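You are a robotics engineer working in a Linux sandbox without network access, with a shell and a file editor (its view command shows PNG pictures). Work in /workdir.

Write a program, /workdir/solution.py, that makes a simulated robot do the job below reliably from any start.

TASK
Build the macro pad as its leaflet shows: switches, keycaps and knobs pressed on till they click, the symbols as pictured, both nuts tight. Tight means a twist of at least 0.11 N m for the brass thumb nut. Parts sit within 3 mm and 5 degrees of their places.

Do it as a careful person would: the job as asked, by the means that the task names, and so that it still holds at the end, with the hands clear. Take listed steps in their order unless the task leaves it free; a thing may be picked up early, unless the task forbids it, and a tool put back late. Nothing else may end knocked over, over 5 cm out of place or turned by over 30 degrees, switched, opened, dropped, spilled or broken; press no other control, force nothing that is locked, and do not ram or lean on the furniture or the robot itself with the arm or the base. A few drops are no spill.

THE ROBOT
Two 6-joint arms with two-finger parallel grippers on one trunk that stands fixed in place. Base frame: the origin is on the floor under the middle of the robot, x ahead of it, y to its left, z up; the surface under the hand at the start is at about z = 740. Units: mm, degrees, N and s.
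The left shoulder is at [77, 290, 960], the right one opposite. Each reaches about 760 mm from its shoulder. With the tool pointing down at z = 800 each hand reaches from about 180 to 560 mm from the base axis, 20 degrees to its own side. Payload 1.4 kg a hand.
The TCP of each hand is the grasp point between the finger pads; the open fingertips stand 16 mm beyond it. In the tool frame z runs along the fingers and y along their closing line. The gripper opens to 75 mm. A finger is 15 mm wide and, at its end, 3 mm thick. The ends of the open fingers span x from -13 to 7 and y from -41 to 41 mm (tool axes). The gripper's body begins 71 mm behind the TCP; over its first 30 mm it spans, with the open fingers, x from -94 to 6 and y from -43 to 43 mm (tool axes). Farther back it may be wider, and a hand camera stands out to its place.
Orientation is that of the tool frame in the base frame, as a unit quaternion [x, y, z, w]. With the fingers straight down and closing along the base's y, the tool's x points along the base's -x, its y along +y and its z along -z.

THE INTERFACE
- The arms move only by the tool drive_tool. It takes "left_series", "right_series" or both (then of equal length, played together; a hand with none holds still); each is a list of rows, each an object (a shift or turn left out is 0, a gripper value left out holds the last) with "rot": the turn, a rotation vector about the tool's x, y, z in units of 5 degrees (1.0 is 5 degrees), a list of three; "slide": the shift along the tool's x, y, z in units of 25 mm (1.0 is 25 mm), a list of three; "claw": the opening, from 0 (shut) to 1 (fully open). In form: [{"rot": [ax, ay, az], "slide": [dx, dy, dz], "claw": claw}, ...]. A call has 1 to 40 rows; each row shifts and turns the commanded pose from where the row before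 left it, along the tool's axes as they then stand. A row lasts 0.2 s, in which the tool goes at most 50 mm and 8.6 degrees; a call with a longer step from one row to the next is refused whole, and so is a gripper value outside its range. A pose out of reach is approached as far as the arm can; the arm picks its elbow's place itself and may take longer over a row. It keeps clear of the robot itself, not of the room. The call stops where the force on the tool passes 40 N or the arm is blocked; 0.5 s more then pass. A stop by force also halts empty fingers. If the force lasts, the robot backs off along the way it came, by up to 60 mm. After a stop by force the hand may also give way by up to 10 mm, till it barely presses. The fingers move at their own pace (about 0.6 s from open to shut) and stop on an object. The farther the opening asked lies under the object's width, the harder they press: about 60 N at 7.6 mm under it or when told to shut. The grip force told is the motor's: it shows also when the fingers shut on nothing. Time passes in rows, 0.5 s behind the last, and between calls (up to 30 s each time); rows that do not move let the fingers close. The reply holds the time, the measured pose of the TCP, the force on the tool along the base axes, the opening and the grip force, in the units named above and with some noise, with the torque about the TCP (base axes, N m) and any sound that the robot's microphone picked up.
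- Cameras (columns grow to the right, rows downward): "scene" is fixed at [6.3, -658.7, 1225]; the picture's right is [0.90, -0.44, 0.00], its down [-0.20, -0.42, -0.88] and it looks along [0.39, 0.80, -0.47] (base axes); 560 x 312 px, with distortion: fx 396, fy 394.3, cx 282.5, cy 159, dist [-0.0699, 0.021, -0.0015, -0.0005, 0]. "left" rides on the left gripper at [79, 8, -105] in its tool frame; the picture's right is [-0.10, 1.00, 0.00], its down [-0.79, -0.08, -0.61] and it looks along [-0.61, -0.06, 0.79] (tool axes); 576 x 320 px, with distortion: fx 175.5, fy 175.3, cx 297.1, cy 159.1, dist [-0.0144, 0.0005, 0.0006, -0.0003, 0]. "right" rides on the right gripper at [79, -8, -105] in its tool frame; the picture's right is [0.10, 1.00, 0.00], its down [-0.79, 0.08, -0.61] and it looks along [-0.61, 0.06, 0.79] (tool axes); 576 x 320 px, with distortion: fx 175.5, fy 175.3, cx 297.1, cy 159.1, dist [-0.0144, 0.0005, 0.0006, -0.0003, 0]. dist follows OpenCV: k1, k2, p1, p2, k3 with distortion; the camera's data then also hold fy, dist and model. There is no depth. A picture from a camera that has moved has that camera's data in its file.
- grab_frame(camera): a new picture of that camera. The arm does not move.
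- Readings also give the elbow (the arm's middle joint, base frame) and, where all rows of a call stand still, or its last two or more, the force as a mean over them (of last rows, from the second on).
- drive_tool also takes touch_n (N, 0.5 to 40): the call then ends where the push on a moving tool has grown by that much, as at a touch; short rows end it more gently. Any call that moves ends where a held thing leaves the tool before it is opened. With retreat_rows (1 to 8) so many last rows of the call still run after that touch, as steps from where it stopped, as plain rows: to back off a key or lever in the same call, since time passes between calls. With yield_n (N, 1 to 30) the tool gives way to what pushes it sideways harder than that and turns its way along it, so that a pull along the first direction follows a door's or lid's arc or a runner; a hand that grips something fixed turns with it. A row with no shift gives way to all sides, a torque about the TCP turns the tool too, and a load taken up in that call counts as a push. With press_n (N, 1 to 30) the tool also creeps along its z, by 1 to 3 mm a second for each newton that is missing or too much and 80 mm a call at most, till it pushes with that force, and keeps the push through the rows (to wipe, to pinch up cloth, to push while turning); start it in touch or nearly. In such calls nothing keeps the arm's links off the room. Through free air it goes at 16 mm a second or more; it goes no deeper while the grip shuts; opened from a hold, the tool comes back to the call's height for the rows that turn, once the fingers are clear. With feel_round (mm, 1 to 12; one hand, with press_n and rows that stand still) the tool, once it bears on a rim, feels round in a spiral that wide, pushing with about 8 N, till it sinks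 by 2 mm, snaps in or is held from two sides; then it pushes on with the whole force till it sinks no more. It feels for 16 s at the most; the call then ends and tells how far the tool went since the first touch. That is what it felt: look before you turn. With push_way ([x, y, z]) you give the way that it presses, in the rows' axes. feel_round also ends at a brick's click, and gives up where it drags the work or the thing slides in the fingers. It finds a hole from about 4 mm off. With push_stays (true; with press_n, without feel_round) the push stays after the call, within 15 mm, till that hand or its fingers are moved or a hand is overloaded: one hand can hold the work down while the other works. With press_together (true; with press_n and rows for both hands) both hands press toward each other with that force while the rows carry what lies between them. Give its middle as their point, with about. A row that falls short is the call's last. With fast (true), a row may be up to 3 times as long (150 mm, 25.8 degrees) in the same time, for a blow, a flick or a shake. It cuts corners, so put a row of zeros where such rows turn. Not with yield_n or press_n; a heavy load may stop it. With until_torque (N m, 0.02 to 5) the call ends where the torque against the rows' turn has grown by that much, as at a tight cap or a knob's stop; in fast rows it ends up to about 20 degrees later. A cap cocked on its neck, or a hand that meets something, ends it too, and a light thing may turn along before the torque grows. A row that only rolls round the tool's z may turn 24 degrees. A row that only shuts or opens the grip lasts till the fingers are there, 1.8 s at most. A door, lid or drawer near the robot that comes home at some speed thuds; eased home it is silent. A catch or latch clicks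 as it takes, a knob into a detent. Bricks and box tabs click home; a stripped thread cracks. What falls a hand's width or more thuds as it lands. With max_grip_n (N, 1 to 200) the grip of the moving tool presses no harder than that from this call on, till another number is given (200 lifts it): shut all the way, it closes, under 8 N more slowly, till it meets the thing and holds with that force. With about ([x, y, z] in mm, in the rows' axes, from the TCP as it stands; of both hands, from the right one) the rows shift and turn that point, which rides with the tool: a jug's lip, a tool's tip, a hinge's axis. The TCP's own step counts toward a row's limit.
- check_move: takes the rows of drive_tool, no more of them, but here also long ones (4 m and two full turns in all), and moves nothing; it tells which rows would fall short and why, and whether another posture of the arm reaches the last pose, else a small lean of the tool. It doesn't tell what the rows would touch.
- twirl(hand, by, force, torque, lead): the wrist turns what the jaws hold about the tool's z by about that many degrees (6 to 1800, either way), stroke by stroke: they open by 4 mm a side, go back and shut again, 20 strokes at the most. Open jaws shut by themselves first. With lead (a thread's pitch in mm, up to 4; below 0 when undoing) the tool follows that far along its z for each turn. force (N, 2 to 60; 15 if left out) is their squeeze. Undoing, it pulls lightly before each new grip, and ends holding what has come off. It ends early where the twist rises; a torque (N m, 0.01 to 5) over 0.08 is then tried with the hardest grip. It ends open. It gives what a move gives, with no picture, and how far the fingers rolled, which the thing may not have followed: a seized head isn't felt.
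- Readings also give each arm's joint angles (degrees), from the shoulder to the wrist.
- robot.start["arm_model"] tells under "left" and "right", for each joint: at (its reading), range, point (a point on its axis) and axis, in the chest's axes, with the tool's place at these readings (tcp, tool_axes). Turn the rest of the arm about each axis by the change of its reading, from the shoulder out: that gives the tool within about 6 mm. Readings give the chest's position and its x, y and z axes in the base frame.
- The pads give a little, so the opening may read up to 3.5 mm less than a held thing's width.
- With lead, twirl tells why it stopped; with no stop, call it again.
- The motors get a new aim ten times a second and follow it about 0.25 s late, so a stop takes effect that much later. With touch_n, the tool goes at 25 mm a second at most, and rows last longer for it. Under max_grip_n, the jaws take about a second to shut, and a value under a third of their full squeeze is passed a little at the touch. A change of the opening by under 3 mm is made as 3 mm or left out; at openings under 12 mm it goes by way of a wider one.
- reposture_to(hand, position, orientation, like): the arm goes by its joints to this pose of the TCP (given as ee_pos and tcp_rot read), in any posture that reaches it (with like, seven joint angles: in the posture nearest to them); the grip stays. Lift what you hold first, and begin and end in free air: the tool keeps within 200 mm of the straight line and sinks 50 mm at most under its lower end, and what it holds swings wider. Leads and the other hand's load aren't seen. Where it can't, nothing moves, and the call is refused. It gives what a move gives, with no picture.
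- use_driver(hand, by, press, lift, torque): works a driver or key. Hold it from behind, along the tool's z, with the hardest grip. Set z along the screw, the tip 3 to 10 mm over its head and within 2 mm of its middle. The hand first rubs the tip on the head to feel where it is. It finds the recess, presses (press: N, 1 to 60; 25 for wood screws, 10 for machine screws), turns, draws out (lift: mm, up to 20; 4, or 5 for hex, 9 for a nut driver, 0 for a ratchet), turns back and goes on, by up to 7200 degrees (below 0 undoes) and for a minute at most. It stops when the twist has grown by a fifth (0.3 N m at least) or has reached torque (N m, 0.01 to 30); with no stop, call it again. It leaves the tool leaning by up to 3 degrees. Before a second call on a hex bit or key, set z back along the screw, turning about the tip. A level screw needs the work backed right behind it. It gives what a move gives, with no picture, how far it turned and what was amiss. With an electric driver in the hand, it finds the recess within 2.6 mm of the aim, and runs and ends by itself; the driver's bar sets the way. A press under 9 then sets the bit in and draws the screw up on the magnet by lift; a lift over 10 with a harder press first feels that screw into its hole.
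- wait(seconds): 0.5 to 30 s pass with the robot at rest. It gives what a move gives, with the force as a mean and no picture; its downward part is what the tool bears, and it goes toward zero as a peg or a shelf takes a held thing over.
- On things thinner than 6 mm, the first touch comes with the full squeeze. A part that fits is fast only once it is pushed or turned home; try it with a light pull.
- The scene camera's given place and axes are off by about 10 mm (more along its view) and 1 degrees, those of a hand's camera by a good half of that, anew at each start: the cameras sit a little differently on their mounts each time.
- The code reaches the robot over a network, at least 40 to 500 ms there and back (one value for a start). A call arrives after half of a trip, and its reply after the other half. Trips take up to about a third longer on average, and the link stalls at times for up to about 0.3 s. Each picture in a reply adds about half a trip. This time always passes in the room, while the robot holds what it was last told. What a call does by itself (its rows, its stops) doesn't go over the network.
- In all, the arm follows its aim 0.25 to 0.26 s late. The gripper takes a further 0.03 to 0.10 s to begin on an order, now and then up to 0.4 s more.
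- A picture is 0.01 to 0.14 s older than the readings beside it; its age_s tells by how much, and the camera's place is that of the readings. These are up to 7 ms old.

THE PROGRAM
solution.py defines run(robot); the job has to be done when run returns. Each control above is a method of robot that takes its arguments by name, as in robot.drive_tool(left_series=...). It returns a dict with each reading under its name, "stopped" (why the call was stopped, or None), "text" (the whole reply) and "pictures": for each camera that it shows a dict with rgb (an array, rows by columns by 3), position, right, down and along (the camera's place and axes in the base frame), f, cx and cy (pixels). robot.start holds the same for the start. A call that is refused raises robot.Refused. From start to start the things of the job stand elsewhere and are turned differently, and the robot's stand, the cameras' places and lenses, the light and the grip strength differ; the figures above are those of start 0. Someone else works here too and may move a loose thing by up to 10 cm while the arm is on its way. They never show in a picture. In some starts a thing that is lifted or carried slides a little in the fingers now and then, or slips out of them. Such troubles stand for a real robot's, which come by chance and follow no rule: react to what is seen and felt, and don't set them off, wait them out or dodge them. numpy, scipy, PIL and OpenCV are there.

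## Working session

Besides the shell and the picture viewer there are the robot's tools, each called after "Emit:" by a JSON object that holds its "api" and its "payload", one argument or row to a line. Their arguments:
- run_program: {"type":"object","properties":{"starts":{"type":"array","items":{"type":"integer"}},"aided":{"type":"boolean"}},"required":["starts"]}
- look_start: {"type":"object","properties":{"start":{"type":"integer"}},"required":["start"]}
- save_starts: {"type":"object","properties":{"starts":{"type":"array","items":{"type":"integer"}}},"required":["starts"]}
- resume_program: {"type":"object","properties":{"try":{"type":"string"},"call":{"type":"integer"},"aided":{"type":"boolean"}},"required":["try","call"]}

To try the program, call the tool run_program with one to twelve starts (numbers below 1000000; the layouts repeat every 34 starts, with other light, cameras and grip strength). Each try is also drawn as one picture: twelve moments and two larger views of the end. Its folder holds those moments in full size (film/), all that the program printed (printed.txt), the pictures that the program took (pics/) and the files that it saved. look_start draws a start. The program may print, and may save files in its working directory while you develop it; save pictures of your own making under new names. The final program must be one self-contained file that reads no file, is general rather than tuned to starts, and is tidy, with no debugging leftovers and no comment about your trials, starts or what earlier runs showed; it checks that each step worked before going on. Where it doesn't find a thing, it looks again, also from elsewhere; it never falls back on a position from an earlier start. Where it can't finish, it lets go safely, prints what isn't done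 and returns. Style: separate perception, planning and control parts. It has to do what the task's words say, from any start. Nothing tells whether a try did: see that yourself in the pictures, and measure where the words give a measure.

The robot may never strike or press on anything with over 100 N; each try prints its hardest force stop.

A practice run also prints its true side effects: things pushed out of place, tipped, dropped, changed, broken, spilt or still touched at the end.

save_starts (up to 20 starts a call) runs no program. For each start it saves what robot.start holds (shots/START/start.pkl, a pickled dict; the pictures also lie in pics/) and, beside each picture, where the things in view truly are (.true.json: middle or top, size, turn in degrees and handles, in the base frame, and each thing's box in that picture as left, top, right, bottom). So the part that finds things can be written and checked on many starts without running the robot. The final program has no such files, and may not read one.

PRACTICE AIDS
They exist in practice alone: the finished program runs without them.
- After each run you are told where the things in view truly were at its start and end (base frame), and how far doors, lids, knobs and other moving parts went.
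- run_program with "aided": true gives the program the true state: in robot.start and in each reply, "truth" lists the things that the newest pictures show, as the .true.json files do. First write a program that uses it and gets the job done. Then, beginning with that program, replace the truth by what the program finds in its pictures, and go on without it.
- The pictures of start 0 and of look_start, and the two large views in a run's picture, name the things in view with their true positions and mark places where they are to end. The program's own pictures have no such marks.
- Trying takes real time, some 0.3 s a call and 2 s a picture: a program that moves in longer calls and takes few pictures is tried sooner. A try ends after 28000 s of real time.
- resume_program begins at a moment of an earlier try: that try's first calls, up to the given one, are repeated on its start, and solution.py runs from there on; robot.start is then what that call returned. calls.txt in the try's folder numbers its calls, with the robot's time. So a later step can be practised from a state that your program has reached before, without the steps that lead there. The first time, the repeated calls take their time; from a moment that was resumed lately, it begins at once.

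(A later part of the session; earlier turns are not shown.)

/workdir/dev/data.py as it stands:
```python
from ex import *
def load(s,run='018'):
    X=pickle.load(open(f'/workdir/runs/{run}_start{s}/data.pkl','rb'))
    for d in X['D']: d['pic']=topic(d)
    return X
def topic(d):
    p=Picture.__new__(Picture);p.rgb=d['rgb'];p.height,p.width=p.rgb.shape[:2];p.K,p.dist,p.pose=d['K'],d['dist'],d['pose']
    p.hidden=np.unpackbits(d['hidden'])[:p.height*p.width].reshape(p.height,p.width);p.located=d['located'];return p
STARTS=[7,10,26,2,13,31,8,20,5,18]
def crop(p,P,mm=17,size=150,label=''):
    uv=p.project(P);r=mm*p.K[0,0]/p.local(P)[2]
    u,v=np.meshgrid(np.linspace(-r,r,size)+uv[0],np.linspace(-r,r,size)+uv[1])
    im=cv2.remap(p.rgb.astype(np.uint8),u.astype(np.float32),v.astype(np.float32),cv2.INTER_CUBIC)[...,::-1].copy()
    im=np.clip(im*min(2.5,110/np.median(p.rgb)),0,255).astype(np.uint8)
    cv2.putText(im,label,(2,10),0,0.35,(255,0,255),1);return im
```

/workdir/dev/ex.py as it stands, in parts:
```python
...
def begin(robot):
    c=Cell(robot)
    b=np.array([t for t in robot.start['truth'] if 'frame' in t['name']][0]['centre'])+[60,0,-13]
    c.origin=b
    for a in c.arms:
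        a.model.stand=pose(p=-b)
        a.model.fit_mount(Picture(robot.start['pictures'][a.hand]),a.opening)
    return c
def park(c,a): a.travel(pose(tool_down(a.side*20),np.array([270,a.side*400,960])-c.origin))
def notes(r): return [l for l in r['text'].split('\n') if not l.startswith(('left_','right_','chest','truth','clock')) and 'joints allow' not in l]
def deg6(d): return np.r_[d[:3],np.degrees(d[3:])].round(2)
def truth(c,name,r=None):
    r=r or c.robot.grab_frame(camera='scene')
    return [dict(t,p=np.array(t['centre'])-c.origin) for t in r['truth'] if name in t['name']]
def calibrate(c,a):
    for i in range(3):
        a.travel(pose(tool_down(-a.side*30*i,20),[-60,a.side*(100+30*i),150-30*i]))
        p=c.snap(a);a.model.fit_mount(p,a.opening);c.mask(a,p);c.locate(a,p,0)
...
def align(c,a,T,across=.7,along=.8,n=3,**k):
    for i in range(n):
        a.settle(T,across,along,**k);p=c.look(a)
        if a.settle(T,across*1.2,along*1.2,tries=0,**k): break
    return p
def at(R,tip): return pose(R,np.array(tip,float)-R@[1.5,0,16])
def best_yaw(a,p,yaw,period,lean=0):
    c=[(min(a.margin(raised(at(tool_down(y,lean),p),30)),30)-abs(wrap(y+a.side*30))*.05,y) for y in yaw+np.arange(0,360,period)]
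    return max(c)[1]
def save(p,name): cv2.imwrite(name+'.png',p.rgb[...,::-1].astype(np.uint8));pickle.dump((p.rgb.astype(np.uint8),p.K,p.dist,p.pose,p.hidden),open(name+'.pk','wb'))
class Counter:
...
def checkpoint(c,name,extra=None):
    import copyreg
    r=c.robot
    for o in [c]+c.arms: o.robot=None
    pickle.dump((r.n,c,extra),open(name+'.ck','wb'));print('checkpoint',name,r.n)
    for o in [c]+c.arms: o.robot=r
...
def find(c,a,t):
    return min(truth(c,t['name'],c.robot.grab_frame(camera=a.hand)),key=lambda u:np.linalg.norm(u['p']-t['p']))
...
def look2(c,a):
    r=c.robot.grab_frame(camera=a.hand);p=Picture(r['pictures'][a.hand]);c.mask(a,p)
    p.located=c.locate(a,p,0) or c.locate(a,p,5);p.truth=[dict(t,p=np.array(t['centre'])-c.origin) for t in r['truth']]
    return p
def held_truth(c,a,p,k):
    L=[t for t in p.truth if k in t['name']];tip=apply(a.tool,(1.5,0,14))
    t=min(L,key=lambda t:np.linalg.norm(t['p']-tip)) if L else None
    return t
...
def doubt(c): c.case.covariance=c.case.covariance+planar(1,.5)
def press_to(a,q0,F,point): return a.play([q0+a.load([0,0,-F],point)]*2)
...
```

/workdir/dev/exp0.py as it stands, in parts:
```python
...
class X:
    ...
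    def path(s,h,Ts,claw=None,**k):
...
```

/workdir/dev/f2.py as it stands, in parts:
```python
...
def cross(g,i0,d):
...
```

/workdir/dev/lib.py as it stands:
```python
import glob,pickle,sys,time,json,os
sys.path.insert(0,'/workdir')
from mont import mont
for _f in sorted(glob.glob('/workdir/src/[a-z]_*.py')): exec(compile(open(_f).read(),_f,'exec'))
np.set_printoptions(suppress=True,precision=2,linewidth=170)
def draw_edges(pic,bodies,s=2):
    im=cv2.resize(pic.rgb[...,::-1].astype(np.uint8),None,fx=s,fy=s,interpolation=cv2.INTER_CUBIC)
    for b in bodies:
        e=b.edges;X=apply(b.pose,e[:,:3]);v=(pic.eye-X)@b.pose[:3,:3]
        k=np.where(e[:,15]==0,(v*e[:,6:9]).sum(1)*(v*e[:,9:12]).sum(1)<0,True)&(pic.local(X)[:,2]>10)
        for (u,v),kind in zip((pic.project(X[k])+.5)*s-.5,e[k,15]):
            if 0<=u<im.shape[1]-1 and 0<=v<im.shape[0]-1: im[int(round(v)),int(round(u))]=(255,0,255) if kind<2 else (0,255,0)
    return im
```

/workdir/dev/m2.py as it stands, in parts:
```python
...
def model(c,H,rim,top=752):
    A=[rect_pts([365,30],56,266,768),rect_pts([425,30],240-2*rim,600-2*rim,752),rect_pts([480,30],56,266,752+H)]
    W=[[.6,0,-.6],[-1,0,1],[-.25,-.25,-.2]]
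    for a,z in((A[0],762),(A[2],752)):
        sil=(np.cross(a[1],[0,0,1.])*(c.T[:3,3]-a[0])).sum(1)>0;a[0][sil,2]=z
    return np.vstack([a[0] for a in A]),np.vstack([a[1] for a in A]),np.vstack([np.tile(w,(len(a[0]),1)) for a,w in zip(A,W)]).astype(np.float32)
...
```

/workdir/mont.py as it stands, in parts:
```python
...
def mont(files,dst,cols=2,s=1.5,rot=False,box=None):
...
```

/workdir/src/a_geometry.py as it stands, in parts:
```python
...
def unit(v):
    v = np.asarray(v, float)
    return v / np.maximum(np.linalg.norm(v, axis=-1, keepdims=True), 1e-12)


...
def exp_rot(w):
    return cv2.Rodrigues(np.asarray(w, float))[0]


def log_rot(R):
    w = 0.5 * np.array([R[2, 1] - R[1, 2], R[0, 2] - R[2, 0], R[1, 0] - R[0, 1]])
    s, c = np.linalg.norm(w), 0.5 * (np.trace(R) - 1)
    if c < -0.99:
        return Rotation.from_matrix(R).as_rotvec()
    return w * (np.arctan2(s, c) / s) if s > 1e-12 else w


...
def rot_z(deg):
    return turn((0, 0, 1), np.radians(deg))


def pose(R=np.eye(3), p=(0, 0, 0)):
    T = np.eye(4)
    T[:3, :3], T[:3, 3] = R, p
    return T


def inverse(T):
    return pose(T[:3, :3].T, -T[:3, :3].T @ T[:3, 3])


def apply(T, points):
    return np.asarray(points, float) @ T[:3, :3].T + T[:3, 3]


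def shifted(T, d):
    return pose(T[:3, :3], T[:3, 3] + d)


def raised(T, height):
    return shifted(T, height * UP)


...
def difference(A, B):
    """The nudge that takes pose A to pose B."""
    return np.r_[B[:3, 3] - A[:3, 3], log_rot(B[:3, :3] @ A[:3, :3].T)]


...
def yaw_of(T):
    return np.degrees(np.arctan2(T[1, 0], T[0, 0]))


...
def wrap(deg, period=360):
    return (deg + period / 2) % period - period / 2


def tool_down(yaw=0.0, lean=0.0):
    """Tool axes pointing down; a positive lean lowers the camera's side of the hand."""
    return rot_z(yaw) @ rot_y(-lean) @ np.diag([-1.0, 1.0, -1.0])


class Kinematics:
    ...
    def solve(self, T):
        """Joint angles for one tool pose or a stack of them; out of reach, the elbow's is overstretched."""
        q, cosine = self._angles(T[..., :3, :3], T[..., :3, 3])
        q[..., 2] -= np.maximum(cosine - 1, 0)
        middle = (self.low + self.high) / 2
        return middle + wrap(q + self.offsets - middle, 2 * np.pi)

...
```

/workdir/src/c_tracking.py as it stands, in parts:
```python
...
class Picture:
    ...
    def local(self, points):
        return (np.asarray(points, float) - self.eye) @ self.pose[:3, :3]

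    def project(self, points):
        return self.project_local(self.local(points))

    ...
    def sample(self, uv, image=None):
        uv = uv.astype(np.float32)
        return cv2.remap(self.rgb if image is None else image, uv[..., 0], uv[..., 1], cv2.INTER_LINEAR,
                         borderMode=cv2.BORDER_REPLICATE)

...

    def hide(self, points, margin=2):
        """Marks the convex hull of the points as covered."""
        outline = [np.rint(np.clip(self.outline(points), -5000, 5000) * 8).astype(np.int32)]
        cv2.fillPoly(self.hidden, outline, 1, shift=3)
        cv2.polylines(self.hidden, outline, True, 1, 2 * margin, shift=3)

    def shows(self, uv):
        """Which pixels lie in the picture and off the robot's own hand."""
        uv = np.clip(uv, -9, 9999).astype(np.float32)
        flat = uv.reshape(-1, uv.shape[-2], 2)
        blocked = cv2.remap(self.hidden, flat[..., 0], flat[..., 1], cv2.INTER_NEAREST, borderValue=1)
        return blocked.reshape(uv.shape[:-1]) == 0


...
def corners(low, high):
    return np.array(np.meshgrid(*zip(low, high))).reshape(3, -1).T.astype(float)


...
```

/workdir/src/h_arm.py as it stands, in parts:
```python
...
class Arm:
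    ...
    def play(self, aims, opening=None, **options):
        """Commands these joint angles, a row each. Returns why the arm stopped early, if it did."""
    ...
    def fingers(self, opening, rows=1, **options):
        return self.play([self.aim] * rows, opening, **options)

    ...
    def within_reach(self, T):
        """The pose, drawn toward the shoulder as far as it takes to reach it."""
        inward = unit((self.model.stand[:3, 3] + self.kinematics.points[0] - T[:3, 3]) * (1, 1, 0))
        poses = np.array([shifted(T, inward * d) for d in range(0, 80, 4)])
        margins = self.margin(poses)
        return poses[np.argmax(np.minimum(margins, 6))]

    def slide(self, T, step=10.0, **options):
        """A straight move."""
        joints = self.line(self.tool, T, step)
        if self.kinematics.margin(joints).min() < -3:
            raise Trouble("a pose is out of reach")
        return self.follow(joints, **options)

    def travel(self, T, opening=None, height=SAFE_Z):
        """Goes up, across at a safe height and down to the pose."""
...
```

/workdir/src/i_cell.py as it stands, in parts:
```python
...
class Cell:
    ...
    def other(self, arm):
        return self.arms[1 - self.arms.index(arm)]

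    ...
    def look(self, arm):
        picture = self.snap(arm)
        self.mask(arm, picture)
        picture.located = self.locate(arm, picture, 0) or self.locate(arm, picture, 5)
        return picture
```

View /workdir/v/a.png

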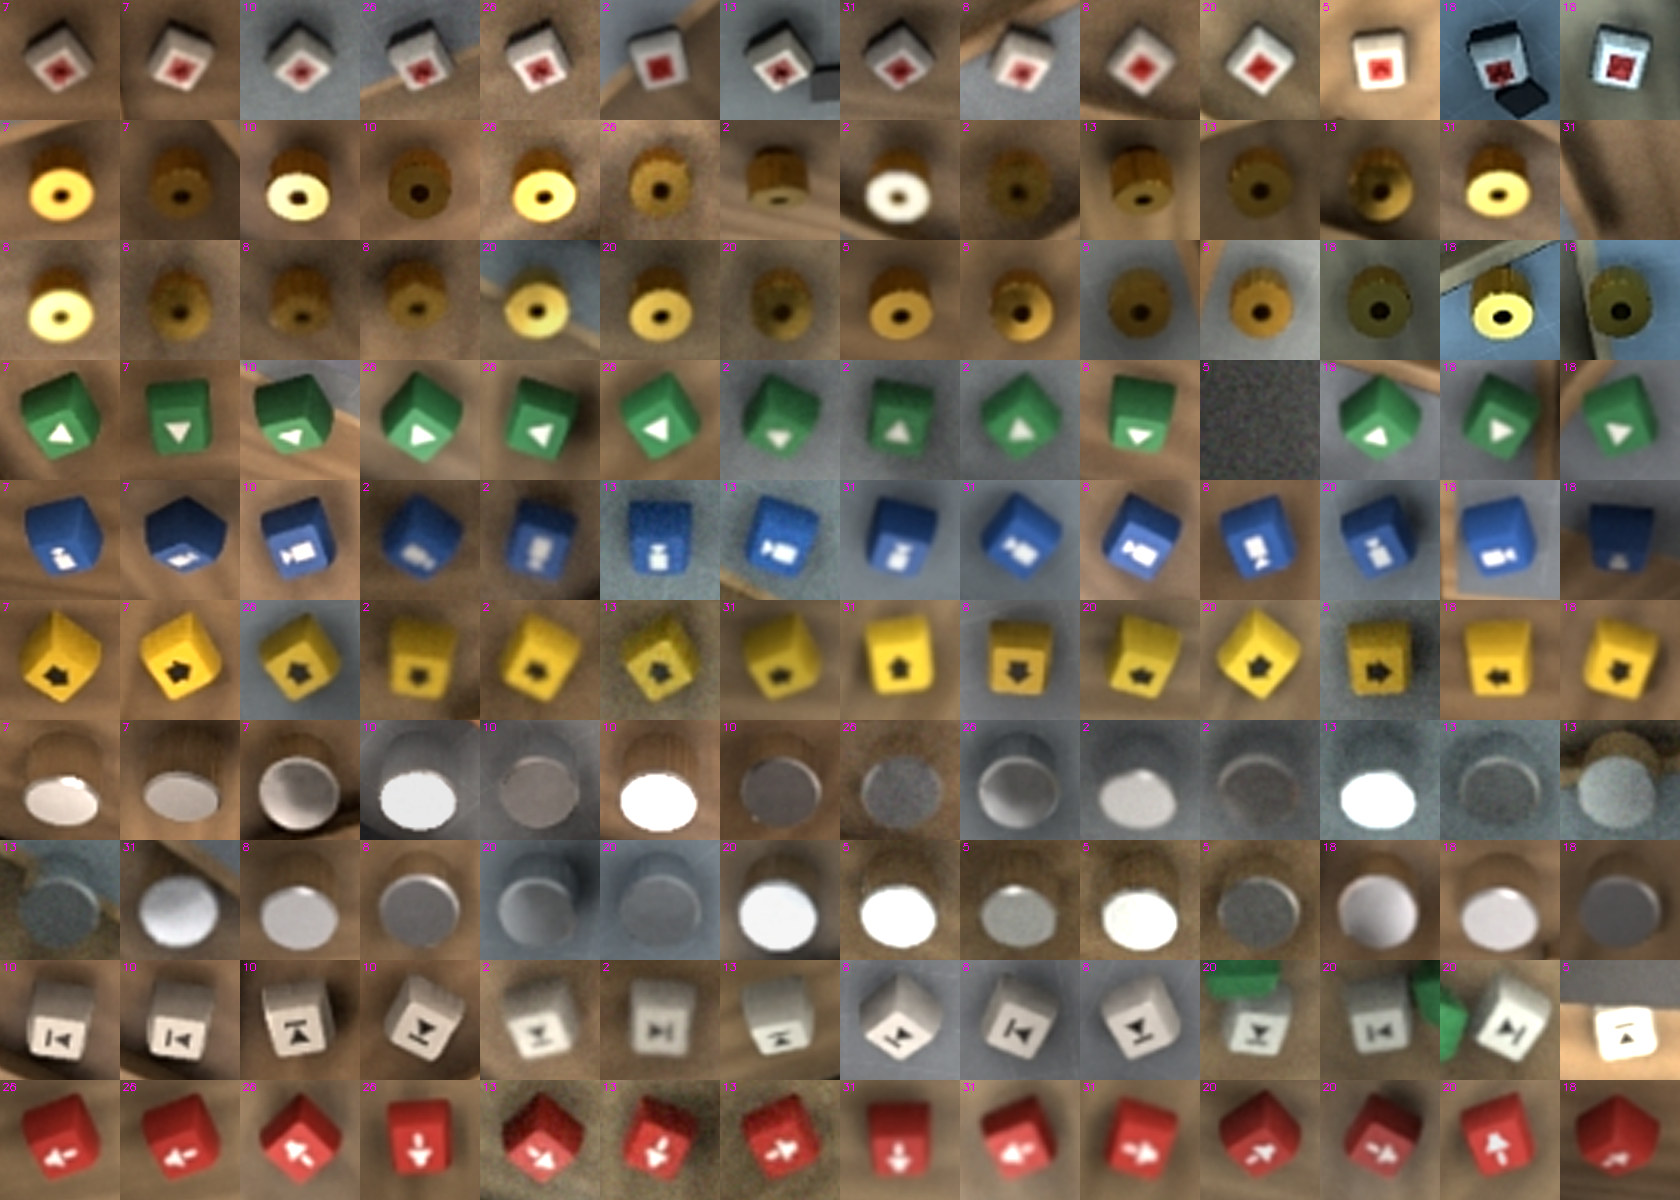

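```bash
cd /workdir; cat > dev/parts0.py <<'E'
from data import *
cv2.setNumThreads(1)
def square(half,z,back=None,front=None):
    back=half if back is None else back;front=half if front is None else front
    return np.array([(half,-front,z),(half,back,z),(-half,back,z),(-half,-front,z)],float)
def circle(radius,z,count=16):
    a=np.linspace(0,2*np.pi,count,endpoint=False);r=radius*(1+1.64/count**2*2)
    return np.c_[r*np.cos(a),r*np.sin(a),np.full(count,z)]
def wall(low,high,material):
    return [(np.array([low[i-1],low[i],high[i],high[i-1]]),material) for i in range(len(low))]
def block(low,high,material):
    return wall(low,high,material)+[(low[::-1],material),(high,material)]
class Shape:
    def __init__(s,faces):
        s.points=np.vstack([f for f,_ in faces]);e=np.cumsum([len(f) for f,_ in faces]);s.spans=[slice(a,b) for a,b in zip(np.r_[0,e],e)]
        s.middles=np.array([f.mean(0) for f,_ in faces]);s.normals=unit([np.cross(f,np.roll(f,1,0)).sum(0)*-1 for f,_ in faces])
        s.materials=[m for _,m in faces]
        s.group=np.arange(len(faces));
        for i,m in enumerate(s.materials):
            if m in('ink','paint'): s.group[i]=s.materials.index(m)
        s.mean=np.array([MATERIALS[m][0] for m in s.materials]);s.info=np.array([MATERIALS[m][1] for m in s.materials])
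def material(colour,bright,chroma,white=0.):
    c=np.array(colour,float);return c,np.linalg.inv(bright**2*np.outer(c,c)+white**2*np.ones((3,3))+chroma**2*np.eye(3))
MATERIALS={k:material((1,1,1),1,1) for k in 'black milk stem brass steel hole ink paint white green red blue yellow'.split()}
def switch(b=6.9,f=7.7,hf=5,hw=6,w=7.4,t=6.0,ht=11.6,r=3.4,s=2.,h=15.5):
    return Shape(block(square(b,0),square(b,hf),'black')[:-1]+block(square(f,hf),square(f,hw),'black')[:-1]+block(square(f,hw),square(t,ht),'milk')[:4]+[(square(t,ht),'milk'),(square(r,ht+.1),'stem')]
      +block(square(s,ht),square(s,h),'stem')[:4]+[(square(s,h),'stem')])
def nut(R=8.6,c=6,hc=4,h=14,r=2.3):
    return Shape(block(circle(c,0,12),circle(c,hc,12),'brass')[:-1]+block(circle(R,hc),circle(R,h),'brass')+[(circle(r,h+.1,8),'hole'),(circle(r,-.1,8)[::-1],'hole')])
def knob(R=11,t=10,h=17,r=3.3):
    return Shape(block(circle(R,0),circle(t,h),'steel')+[(circle(r,-.1,8)[::-1],'hole')])
def cap(col,b=9,t=6,back=7.7,front=4.6,h=12,dh=0,r=2.5,sym=()):
    top=square(t,h,back,front);top[:,2]+=dh*top[:,1]
    return Shape(block(square(b,0),top,col)+[(square(r,-.1)[::-1],'hole')]+[(np.c_[q,h+.1+dh*np.array(q)[:,1]],'ink' if col in('white','yellow') else 'paint') for q in sym])
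FINE=4
def mat_colour(p):
    if not hasattr(p,'light'):
        g=np.array([(x,y,0) for x in (-105,-100,-15,0,15,95,105) for y in np.arange(-280,281,10)]);g=g[p.local(g)[:,2]>30]
        uv=p.project(g);uv=uv[p.shows(uv[None])[0]]
        p.light=np.median(p.sample(uv[None])[0],0) if len(uv)>10 else np.array([90,95,100.])
    return p.light
class Patch:
    def __init__(s,p,P,radius=19,blur=.8):
        s.p=p;ball=p.project(P+radius*np.vstack([np.eye(3),-np.eye(3),corners((-1,)*3,(1,)*3)/3**.5]))
        s.lo=np.maximum(np.floor(ball.min(0)),0).astype(int);s.hi=np.minimum(np.ceil(ball.max(0))+1,(p.width,p.height)).astype(int)
        win=np.s_[s.lo[1]:s.hi[1],s.lo[0]:s.hi[0]]
        s.image=(p.rgb[win]/mat_colour(p)).astype(np.float32);s.valid=(p.hidden[win]==0).astype(np.float32)
        h,w=s.valid.shape;s.size=(h,w)
        s.pixel=((np.arange(h*FINE)//FINE)[:,None]*w+np.arange(w*FINE)//FINE).ravel()
        s.set_blur(blur)
    def set_blur(s,blur):
        s.blur=blur;G=[np.exp(-.5*((np.arange(n)[:,None]-np.arange(n))/blur)**2) for n in s.size]
        s.G=[(g/g.sum(1,keepdims=True)).astype(np.float32) for g in G]
    def labels(s,shape,T):
        eye=(s.p.eye-T[:3,3])@T[:3,:3];vis=np.flatnonzero(((eye-shape.middles)*shape.normals).sum(1)>0)
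        uv=np.rint(((s.p.project(apply(T,shape.points))-s.lo+.5)*FINE-.5)*16).astype(np.int32)
        L=np.zeros((s.size[0]*FINE,s.size[1]*FINE),np.uint8)
        for i in vis[np.argsort(-np.abs(shape.middles[vis,2]-eye[2]))]: cv2.fillConvexPoly(L,uv[shape.spans[i]],int(shape.group[i])+1,shift=4)
        return L
    def explain(s,shape,T,stiff=.002,scale=.08):
        L=s.labels(shape,T);n=s.valid.size
        used=np.flatnonzero(np.bincount(L.ravel(),minlength=1)[1:]);index=np.zeros(len(shape.group)+1,int);index[used+1]=np.arange(1,len(used)+1)
        C=np.bincount(index[L.ravel()]*n+s.pixel,minlength=(len(used)+1)*n).astype(np.float32).reshape(-1,*s.size)/FINE**2
        C=s.G[0]@C@s.G[1].T
        pure=C[0]**8*s.valid+1e-4*C[0]*s.valid+1e-9
        ground=cv2.GaussianBlur(s.image*pure[...,None],(0,0),2.)/cv2.GaussianBlur(pure,(0,0),2.)[...,None]
        target=(s.image-C[0][...,None]*ground).reshape(n,3);C=C[1:].reshape(len(used),n);w=s.valid.ravel()
        info=shape.info[used]*(stiff*(C@w+2))[:,None,None];mean=shape.mean[used];k=np.arange(len(used))
        for it in range(2):
            A=np.einsum('ij,kl->ikjl',(C*w)@C.T,np.eye(3));A[k,:,k,:]+=info
            col=np.linalg.solve(A.reshape(3*len(k),-1),((C*w)@target+np.einsum('ikl,il->ik',info,mean)).ravel()).reshape(-1,3)
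            res=target-C.T@col;e=(res**2).sum(1)/scale**2;w=s.valid.ravel()/(1+e)
        cost=(s.valid.ravel()*np.log1p(e)).sum()+np.einsum('ik,ikl,il',col-mean,info,col-mean)/scale**2
        lut=np.zeros((len(shape.group)+1,4),np.float32);lut[1:,:3]=shape.mean;lut[1:,3]=1;lut[used+1,:3]=col
        return dict(cost=cost,res=res,w=w/scale**2,lut=lut,ground=ground,C=C,used=used,col=col)
    def paint(s,shape,T,e):
        im=cv2.resize(e['lut'][s.labels(shape,T)],s.size[::-1],interpolation=cv2.INTER_AREA)
        im=cv2.GaussianBlur(im,(0,0),s.blur);return im[...,:3]+(1-im[...,3:])*e['ground']
    def blank(s,scale=.08):
        v=s.valid+1e-9;g=cv2.GaussianBlur(s.image*v[...,None],(0,0),2.)/cv2.GaussianBlur(v,(0,0),2.)[...,None]
        return (s.valid*np.log1p(((s.image-g)**2).sum(2)/scale**2)).sum()
def fit(patches,make,x,steps,prior=None,its=6):
    """make(x)->(shape,T)"""
    x=np.array(x,float);x0=x.copy();n=len(x);steps=np.array(steps,float);pi=np.zeros(n) if prior is None else 1/np.array(prior)**2
    ev=lambda x:[p.explain(*make(x)) for p in patches]
    tot=lambda E,x:sum(e['cost'] for e in E)+(pi*(x-x0)**2).sum()
    E=ev(x);cost=tot(E,x)
    for it in range(its):
        A=np.diag(pi+.3/steps**2);g=-pi*(x-x0);M=[(make(x+d),make(x-d)) for d in np.diag(steps)]
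        for p,e in zip(patches,E):
            J=np.array([(p.paint(*a,e)-p.paint(*b,e)).reshape(-1,3) for a,b in M])/(2*steps[:,None,None]);C=e['C'];Cw=C*e['w']
            J=J-C.T@np.linalg.solve(Cw@C.T+30*np.eye(len(C)),Cw@J)
            Jw=(J*e['w'][:,None]).reshape(n,-1);A+=Jw@J.reshape(n,-1).T;g=g+Jw@e['res'].ravel()
        d=np.linalg.solve(A,g);best=None
        for k in (2.5,1):
            E2=ev(x+k*d);c2=tot(E2,x+k*d)
            if c2<cost: best=(c2,x+k*d,E2);break
        if best is None: break
        cost,x,E=best
    return x,cost,E,A
def show(p,shape,T,size=130):
    e=p.explain(shape,T);f=lambda im:cv2.resize(np.clip(im*100,0,255).astype(np.uint8)[...,::-1],(size,size),interpolation=cv2.INTER_CUBIC)
    return [f(p.image),f(p.paint(shape,T,e))]
def views_of(X,t,tags=('close',),maxd=200):
    out=[]
    for d in X['D']:
        p=d['pic']
        if d['tag'] not in tags or not d['located']: continue
        if not any(u['name']==t['name'] and np.linalg.norm(u['p']-t['p'])<2 for u in d['truth']): continue
        l=p.local(t['p'])
        if np.linalg.norm(l)>maxd or l[2]<50 or (p.eye-t['p'])[2]<.45*np.linalg.norm(l): continue
        if p.shows(p.project(t['p']+corners((-10,)*3,(10,)*3))[None]).all(): out.append(p)
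    return out
E
cat > /tmp/t.py <<'E'
import sys; sys.path.insert(0,'/workdir/dev')
from parts0 import *
import inspect
Xs={s:load(s) for s in STARTS};ims=[]
for name,f,keys in (('switch',switch,'b f hw t ht r s h'),('nut',nut,'R h r'),('knob',knob,'R t h'),('green',lambda **k:cap('green',**k),'b t back front h dh')):
    keys=keys.split();dflt={k:v.default for k,v in inspect.signature(cap if name=='green' else f).parameters.items()}
    R=[];t0=time.time()
    for s,X in Xs.items():
        for t in [t for t in X['parts'] if name in t['name'] and not t['tilt']][:1]:
            V=views_of(X,t)
            if len(V)<3: continue
            P=[Patch(p,t['p']) for p in V[:4]];z=t['foot_top_z'][0]-752
            def make(x): return f(**dict(zip(keys,x[3:]))),pose(rot_z(t['yaw']+x[2]),(t['p'][0]+x[0],t['p'][1]+x[1],z))
            x,c,E,A=fit(P,make,[0,0,0]+[dflt[k] for k in keys],[.3,.3,2]+[.03 if k=='dh' else .3 for k in keys],[1,1,3]+[.1 if k=='dh' else 1 for k in keys],8)
            R.append(x);print(name,s,len(V),x,round(c),round(sum(p.blank() for p in P)))
            if len(R)<3: ims+=sum([show(p,*make(x)) for p in P[:3]],[])
    print(name,dict(zip(['x','y','yaw']+keys,np.median(R,0).round(2).tolist())),time.time()-t0)
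mont(ims,'v/a.png',12,1)
E
python3 /tmp/t.py
```

```text
switch 7 7 [ 0.08 -0.25  0.09  6.2   7.3   7.43  5.66 12.67  3.46  1.89 15.08] 1298 3280
switch 10 3 [ 1.02  0.06  0.97  6.95  7.35  7.17  5.72 11.38  3.2   1.33 15.15] 2047 3265
switch 26 4 [ 0.24  0.2   0.48  6.42  7.24  7.34  5.66 12.38  3.35  1.26 16.07] 4586 7005
switch 2 4 [ 0.31  0.04  0.15  6.33  7.37  7.51  5.67 12.27  3.43  1.69 14.54] 1849 4086
switch 13 3 [-0.18 -0.89 -0.42  6.97  6.85  6.63  5.58 11.74  3.38  1.76 15.81] 3550 4661
switch 31 9 [-0.08  0.12 -1.02  6.52  7.01  7.15  5.7  12.12  3.33  1.33 16.27] 3264 5627
switch 8 5 [ 0.14  0.19  0.09  6.53  7.05  8.11  5.8  12.69  3.42  1.99 14.81] 3178 5438
switch 20 4 [ 0.12  0.14  0.3   6.07  7.4   8.15  5.62 12.76  3.46  1.96 13.59] 2348 4437
switch 5 3 [ 0.24 -0.52 -0.32  6.47  7.2   6.74  5.39 11.52  3.45  2.51 12.57] 2511 3935
switch 18 7 [ 0.13 -0.09 -0.16  6.12  7.33  7.45  5.11 12.64  3.74  1.11 16.47] 2776 4923
switch {'x': 0.14, 'y': 0.05, 'yaw': 0.09, 'b': 6.44, 'f': 7.27, 'hw': 7.38, 't': 5.66, 'ht': 12.32, 'r': 3.43, 's': 1.72, 'h': 15.11} 9.333282232284546
nut 7 6 [-0.19  0.12 -2.29  8.47 13.77  2.43] 3849 5494
nut 10 4 [ 0.39  0.04  0.13  8.33 14.19  2.38] 2857 3787
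nut 26 3 [ 0.36  0.62  3.65  8.32 14.64  2.29] 2757 3428
nut 2 4 [ 0.41 -0.08 -1.94  8.62 14.14  2.46] 4082 5410
nut 13 3 [-0.47  0.07  0.83  8.33 13.66  2.42] 2895 3897
nut 31 6 [ 0.63 -0.52  1.67  8.43 12.65  2.21] 3161 4610
nut 8 4 [-0.08 -0.2  -0.    8.56 14.17  2.42] 3090 4816
nut 20 5 [ 0.71 -0.58  4.79  8.46 13.05  2.25] 4058 4943
nut 5 5 [ 0.59 -0.4  -3.19  8.46 14.18  2.39] 2180 3674
nut 18 5 [ 0.21 -0.26 -1.58  8.39 13.79  2.32] 2874 4256
nut {'x': 0.37, 'y': -0.14, 'yaw': 0.06, 'R': 8.44, 'h': 13.97, 'r': 2.38} 5.312614917755127
knob 7 4 [-0.3   0.75  2.47 10.34 10.35 15.89] 5528 5547
knob 10 3 [-0.02  0.08  4.83  5.75 10.4  16.84] 2259 3026
knob 26 6 [ 0.58  0.46  2.84 11.53 10.28 16.9 ] 7806 7010
knob 2 6 [ 0.04  0.11 -0.17  6.12 10.17 17.32] 4206 6474
knob 13 4 [ 0.2   0.05 -5.6   5.78 10.2  16.95] 4613 5661
knob 31 5 [ 0.81 -0.49 10.39  9.22 10.26 15.41] 7381 8137
knob 8 4 [-0.07  0.58  2.55 10.84 10.61 16.84] 4093 4181
knob 20 4 [ 0.39  0.17 -1.85 11.08 10.25 16.53] 5263 4334
knob 5 3 [ 0.07  0.07  7.19  7.39 10.22 15.83] 3231 4224
knob 18 3 [ 0.15 -0.58 -1.34 11.4  10.42 17.39] 3609 3977
knob {'x': 0.11, 'y': 0.09, 'yaw': 2.51, 'R': 9.78, 't': 10.27, 'h': 16.84} 5.304826974868774
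green 26 3 [ 0.05  0.29  0.25  8.81  7.04  7.18  6.98 12.49 -0.01] 2721 2959
green 2 6 [ 0.12  0.18  0.02  8.97  7.19  6.85  6.77 11.9   0.04] 4439 3769
green 18 4 [ 0.28  0.2  -1.69  8.94  7.1   7.07  6.95 11.87 -0.08] 6328 5500
green {'x': 0.12, 'y': 0.2, 'yaw': 0.02, 'b': 8.94, 't': 7.1, 'back': 7.07, 'front': 6.95, 'h': 11.9, 'dh': -0.01} 1.737891435623169
```

View /workdir/v/a.png

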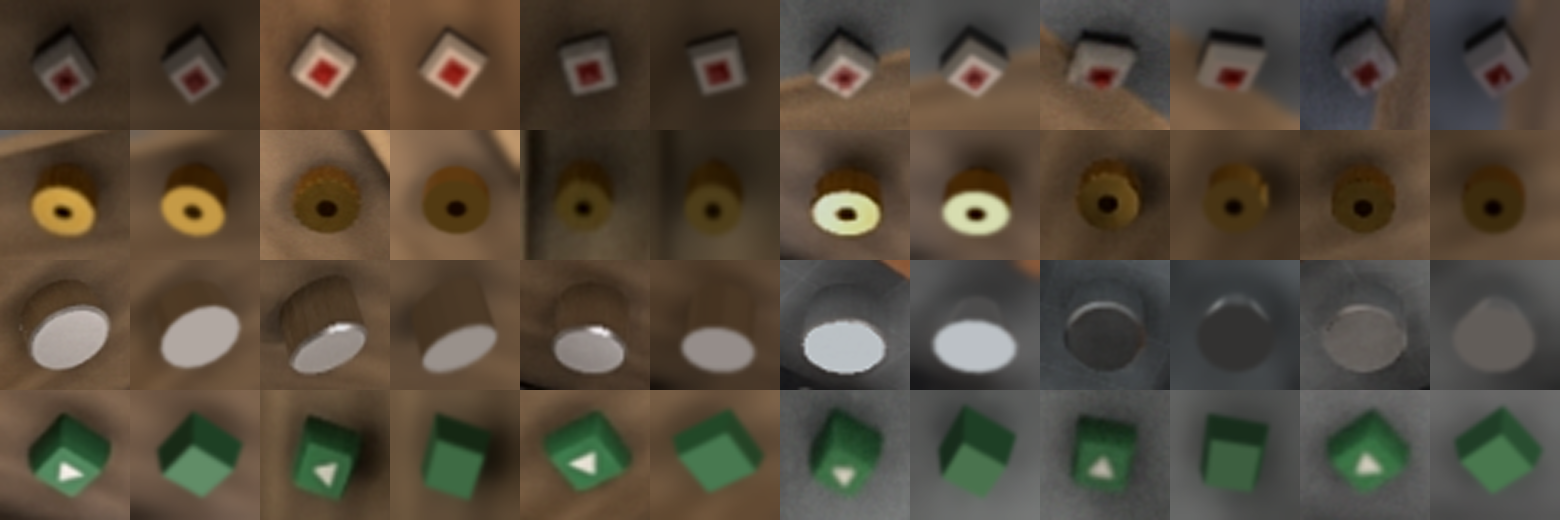

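```bash
cd /workdir; cat > /tmp/t.py <<'E'
import sys; sys.path.insert(0,'/workdir/dev')
from parts0 import *
Xs={s:load(s) for s in STARTS};ims=[]
for name in 'white green red blue yellow'.split():
    acc=[];sharp=[]
    for s,X in Xs.items():
        for t in [t for t in X['parts'] if name in t['name'] and not t['tilt']]:
            V=views_of(X,t)
            if len(V)<2: continue
            P=[Patch(p,t['p']) for p in V[:5]];z=t['foot_top_z'][0]-752
            S=cap(name,9,7.05,7.05,7.05)
            def make(x): return S,pose(rot_z(t['yaw']+x[2]),(t['p'][0]+x[0],t['p'][1]+x[1],z))
            x,c,E,A=fit(P,make,[0,0,0],[.3,.3,2],[1,1,1],5);T=make(x)[1]
            u,v=np.meshgrid(np.arange(-8,8,.05)+.025,-np.arange(-8,8,.05)-.025)
            for p in V:
                if unit(p.eye-t['p'])[2]<.75: continue
                im=cv2.remap(p.rgb.astype(np.float32),*np.moveaxis(p.project(apply(T,np.stack([u,v,0*u+12],-1))).astype(np.float32),-1,0),cv2.INTER_LANCZOS4).mean(2)
                m=(np.abs(u)<6)&(np.abs(v)<6);bg=np.median(im[m]);d=im-bg;d/=d[m][np.argmax(np.abs(d[m]))]
                acc.append(d);sharp.append(np.abs(cv2.Laplacian(cv2.GaussianBlur(d,(0,0),5),-1))[m].mean())
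    o=np.argsort(sharp)[::-1][:len(acc)//2];a=np.mean([acc[i] for i in o],0);a/=a[40:-40,40:-40].max()
    a=a+.8*(a-cv2.GaussianBlur(a,(0,0),14))
    im=cv2.cvtColor(np.clip(a*180+30,0,255).astype(np.uint8),cv2.COLOR_GRAY2BGR)
    for k in range(0,320,20): im[k,::4]=im[::4,k]=(0,0,255) if k==160 else (0,160,0)
    ims.append(im);print(name,len(acc))
mont(ims,'v/a.png',5,1)
E
python3 /tmp/t.py
```

```text
white 18
green 15
red 13
blue 22
yellow 34
```

View /workdir/v/a.png

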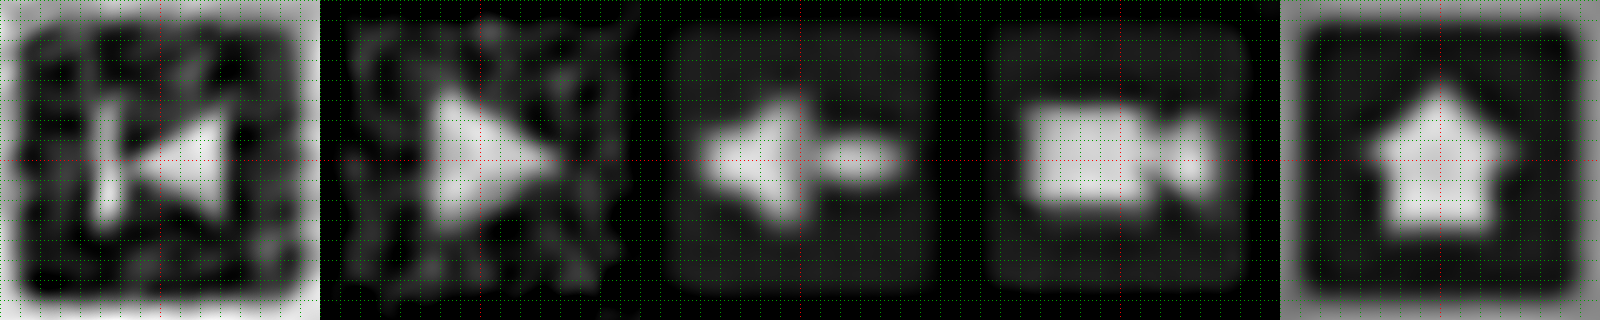

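```bash
cd /workdir; sed -i 's/list(T\[:3, :2\].T) \* tipping/list(T[:3, :2].T) * bool(tipping)/' src/d_parts.py; cd dev; time python3 rec.py
```

```text
close 10 nut [-162. -107.   -5.] T 0 e [ 0.3  -0.02  0.12] 0 0 gain 176 margin 7 3
BAD 26 white keycap [127. -19.   2.] T 47 e [ 1.54 -0.6  -2.62] 1 0 gain 648 margin 218 3
BAD 8 red keycap [ 127. -279.    2.] T 48 e [ 0.89  0.46 -2.09] 3 0 gain 256 margin 137 3
close 8 knob [-141.   38.   -1.] T 90 e [-0.33  1.26  0.67] -5 0 gain 467 margin 3 3
close 20 white keycap [165.  71.  -6.] T 0 e [-0.28 -0.8  -0.34] 0 0 gain 423 margin 8 3
BAD 20 green keycap [144.  75.  -3.] T 110 e [ 1.47 -0.67 -2.95] -2 0 gain 417 margin 207 2
switch 46 sd [0.34 0.34 0.53] mean [ 0.11 -0.02  0.23] yaw 0.6 gain [249. 606.] margin [249. 327. 489.] t 1.88
nut 17 sd [0.46 0.38 0.52] mean [ 0.19 -0.21 -0.24] yaw 0.0 gain [132. 345.] margin [ 7. 47. 96.] t 2.01
knob 20 sd [0.47 0.52 0.48] mean [0.15 0.35 0.29] yaw 0.0 gain [397. 697.] margin [  3.  15. 221.] t 1.55
white keycap 5 sd [0.4  0.47 0.58] mean [ 0.31  0.02 -0.03] yaw 0.3 gain [423. 721.] margin [ 8. 18. 50.] t 1.35
green keycap 6 sd [0.22 0.36 0.45] mean [-0.14  0.3   0.51] yaw 0.6 gain [333. 554.] margin [ 66.  85. 108.] t 1.31
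red keycap 6 sd [0.38 0.3  0.48] mean [0.12 0.2  0.74] yaw 0.2 gain [382. 476.] margin [ 95. 102. 123.] t 1.36
blue keycap 9 sd [0.31 0.31 0.48] mean [0.06 0.28 0.65] yaw 0.7 gain [437. 612.] margin [24. 45. 90.] t 1.32
yellow keycap 10 sd [0.36 0.26 0.66] mean [0.25 0.31 0.39] yaw 0.7 gain [280. 581.] margin [14. 18. 32.] t 1.27
real	2m6.886s
user	3m28.001s
sys	0m1.010s
```

```bash
cd /workdir; sed -i 's/def hide(self, points, margin=2)/def hide(self, points, margin=1)/' src/c_tracking.py; cat >> dev/ex.py <<'E'
def kind_of(t): return [k for k in KINDS if k.name in t['name']][0]
def in_hand(a,p,k,H,slack=(2,.7,.4,2.)):
    tool=p.pose@inverse(a.model.mount);T=tool@H;x,y,z=tool[:3,:3].T;up=T[:3,2];fw=np.cross(y,up)
    moves=np.array([np.r_[.4*fw,0,0,0],np.r_[.4*y,0,0,0],np.r_[.4*up,0,0,0],np.r_[0,0,0,np.radians(2.5)*y]])
    g,T=fit_part([Patch(p,T[:3,3])],k,T,moves,np.array(slack)/[.4,.4,.4,2.5]*.25)
    return g,inverse(tool)@T
def pick2(c,a,t,h,force,yaw=None,lean=0,opening=30):
    k=kind_of(t)
    R0=tool_down(best_yaw(a,t['p'],0,30,lean),lean)
    a.travel(a.within_reach(at(R0,t['p']+[0,0,60])));t=find(c,a,t)
    g=t['foot_top_z'][0]-752;yaw=best_yaw(a,t['p'],t['yaw'],90,lean) if yaw is None else yaw
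    T=at(tool_down(yaw,lean),[*t['p'][:2],g+h])
    a.travel(raised(T,22),opening=opening,height=50);p=align(c,a,raised(T,22),1.5,3,1)
    P=pose(rot_z(t['yaw']),[*t['p'][:2],g+k.height/2]);_,P=fit_part([Patch(p,P[:3,3])],k,P,*freedoms(k,P,False,(2,2,.05)))
    T=at(tool_down(yaw,lean),[*P[:2,3],g+h])
    a.slide(raised(T,3),4);align(c,a,T,.9,.7,2)
    a.fingers(0,2,max_grip_n=force);p=c.look(a)
    P=pose(rot_z(yaw+(90*round(wrap(yaw_of(P)-yaw)/90) if k.period else 0)),P[:3,3]);H=inverse(a.tool)@P;H[1,3]=0
    H[:3,:3]=exp_rot(log_rot(H[:3,:3]@(inverse(T)@P)[:3,:3].T)*[0,1,0])@(inverse(T)@P)[:3,:3]
    g1,H1=in_hand(a,p,k,H,(4,2,.1,.5))
    o=a.opening;a.slide(raised(a.tool,25),8);g2,H2=in_hand(a,c.look(a),k,H1)
    print('picked',t['name'],t['p'],'hold',H[:3,3],H1[:3,3],H2[:3,3],deg6(difference(H1,H2)),round(g1),round(g2),o,a.opening,notes(a.reply))
    return H1
E
cat > solution.py <<'E'
import sys; sys.path.insert(0,'/workdir/dev')
from ex import *
def run(robot):
    robot=Counter(robot);c=begin(robot);L,R=c.arms
    mode={(425,30):'switch',(475,-70):'knob',(375,-20):'nut'}[tuple(int(x) for x in c.origin[:2])]
    a=L
    park(c,c.other(a));calibrate(c,a)
    S=truth(c,mode,robot.start)
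    if mode=='knob': park(c,a);a=R;calibrate(c,a)
    t=min(S,key=lambda t:(t['p'][2]<0)*200+np.linalg.norm(t['p'][:2]-[-60,a.side*150]));k=kind_of(t)
    H=pick2(c,a,t,{'switch':5.7,'knob':7,'nut':6}[mode],15)
    entry={'switch':(0,SOCKETS_Y[1],0),'knob':(0,SHAFTS_Y[1],SHAFT_HEIGHT),'nut':(0,STUDS_Y[0],STUD_HEIGHT)}[mode]
    yaw=(-90 if mode=='switch' else -a.side*20)+yaw_of(pose(tool_down()@H[:3,:3]))
    goal=lambda: raised(c.case.pose@pose(rot_z(yaw),entry),k.height/2)
    T=raised(goal()@inverse(H),15);a.travel(T)
    checkpoint(c,'hover',(H,entry,yaw,mode))
    n=0
    def see():
        p=look2(c,a);g,H2=in_hand(a,p,k,H);return p,deg6(difference(goal(),a.tool@H))[:3],deg6(difference(H,H2))[[0,1,2,4]]
    for off in [(0,0)]*3+[(x,0) for x in (.7,-.7,1.4,-1.4,2.1,-2.1)]+[(0,y) for y in (.7,-.7,1.4,-1.4,2.1,-2.1)]+[(1,1),(-1,1),(1,-1),(-1,-1)]:
        G=goal();T=shifted(G@inverse(H),[*off,0])
        a.slide(raised(T,7),3);align(c,a,raised(T,3),.4,.8,2);p,e0,h0=see()
        a.slide(raised(a.tool,-6),1);a.play([a.aim]);doubt(c);p,e1,h1=see();F1=a.force[2];n1=notes(a.reply)
        press_to(a,a.aim,1.5,G[:3,3]);doubt(c);p,e2,h2=see();t=held_truth(c,a,p,mode)
        save(p,f'p{n}');n+=1
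        print(off,'before',e0,h0,'touch',e1,F1,'press',e2,h2,a.force[2],*n1,*notes(a.reply),t and (t['p'],t['tilt']),c.case.pose[:2,3])
        a.slide(raised(a.tool,12),3)
        if notes(a.reply): print(notes(a.reply))
        if abs(h2[3])>6 or abs(h2[0])>2: break
E
cat > dev/pr.sh <<'E'
#!/bin/bash
cd /workdir; n=$(ls runs | tail -1 | cut -c1-3); for d in runs/${n}_*; do echo "== $d"; cut -c1-${1:-260} $d/printed.txt | tail -${2:-60}; done
E
chmod +x dev/pr.sh
```

```text
(no output)
```

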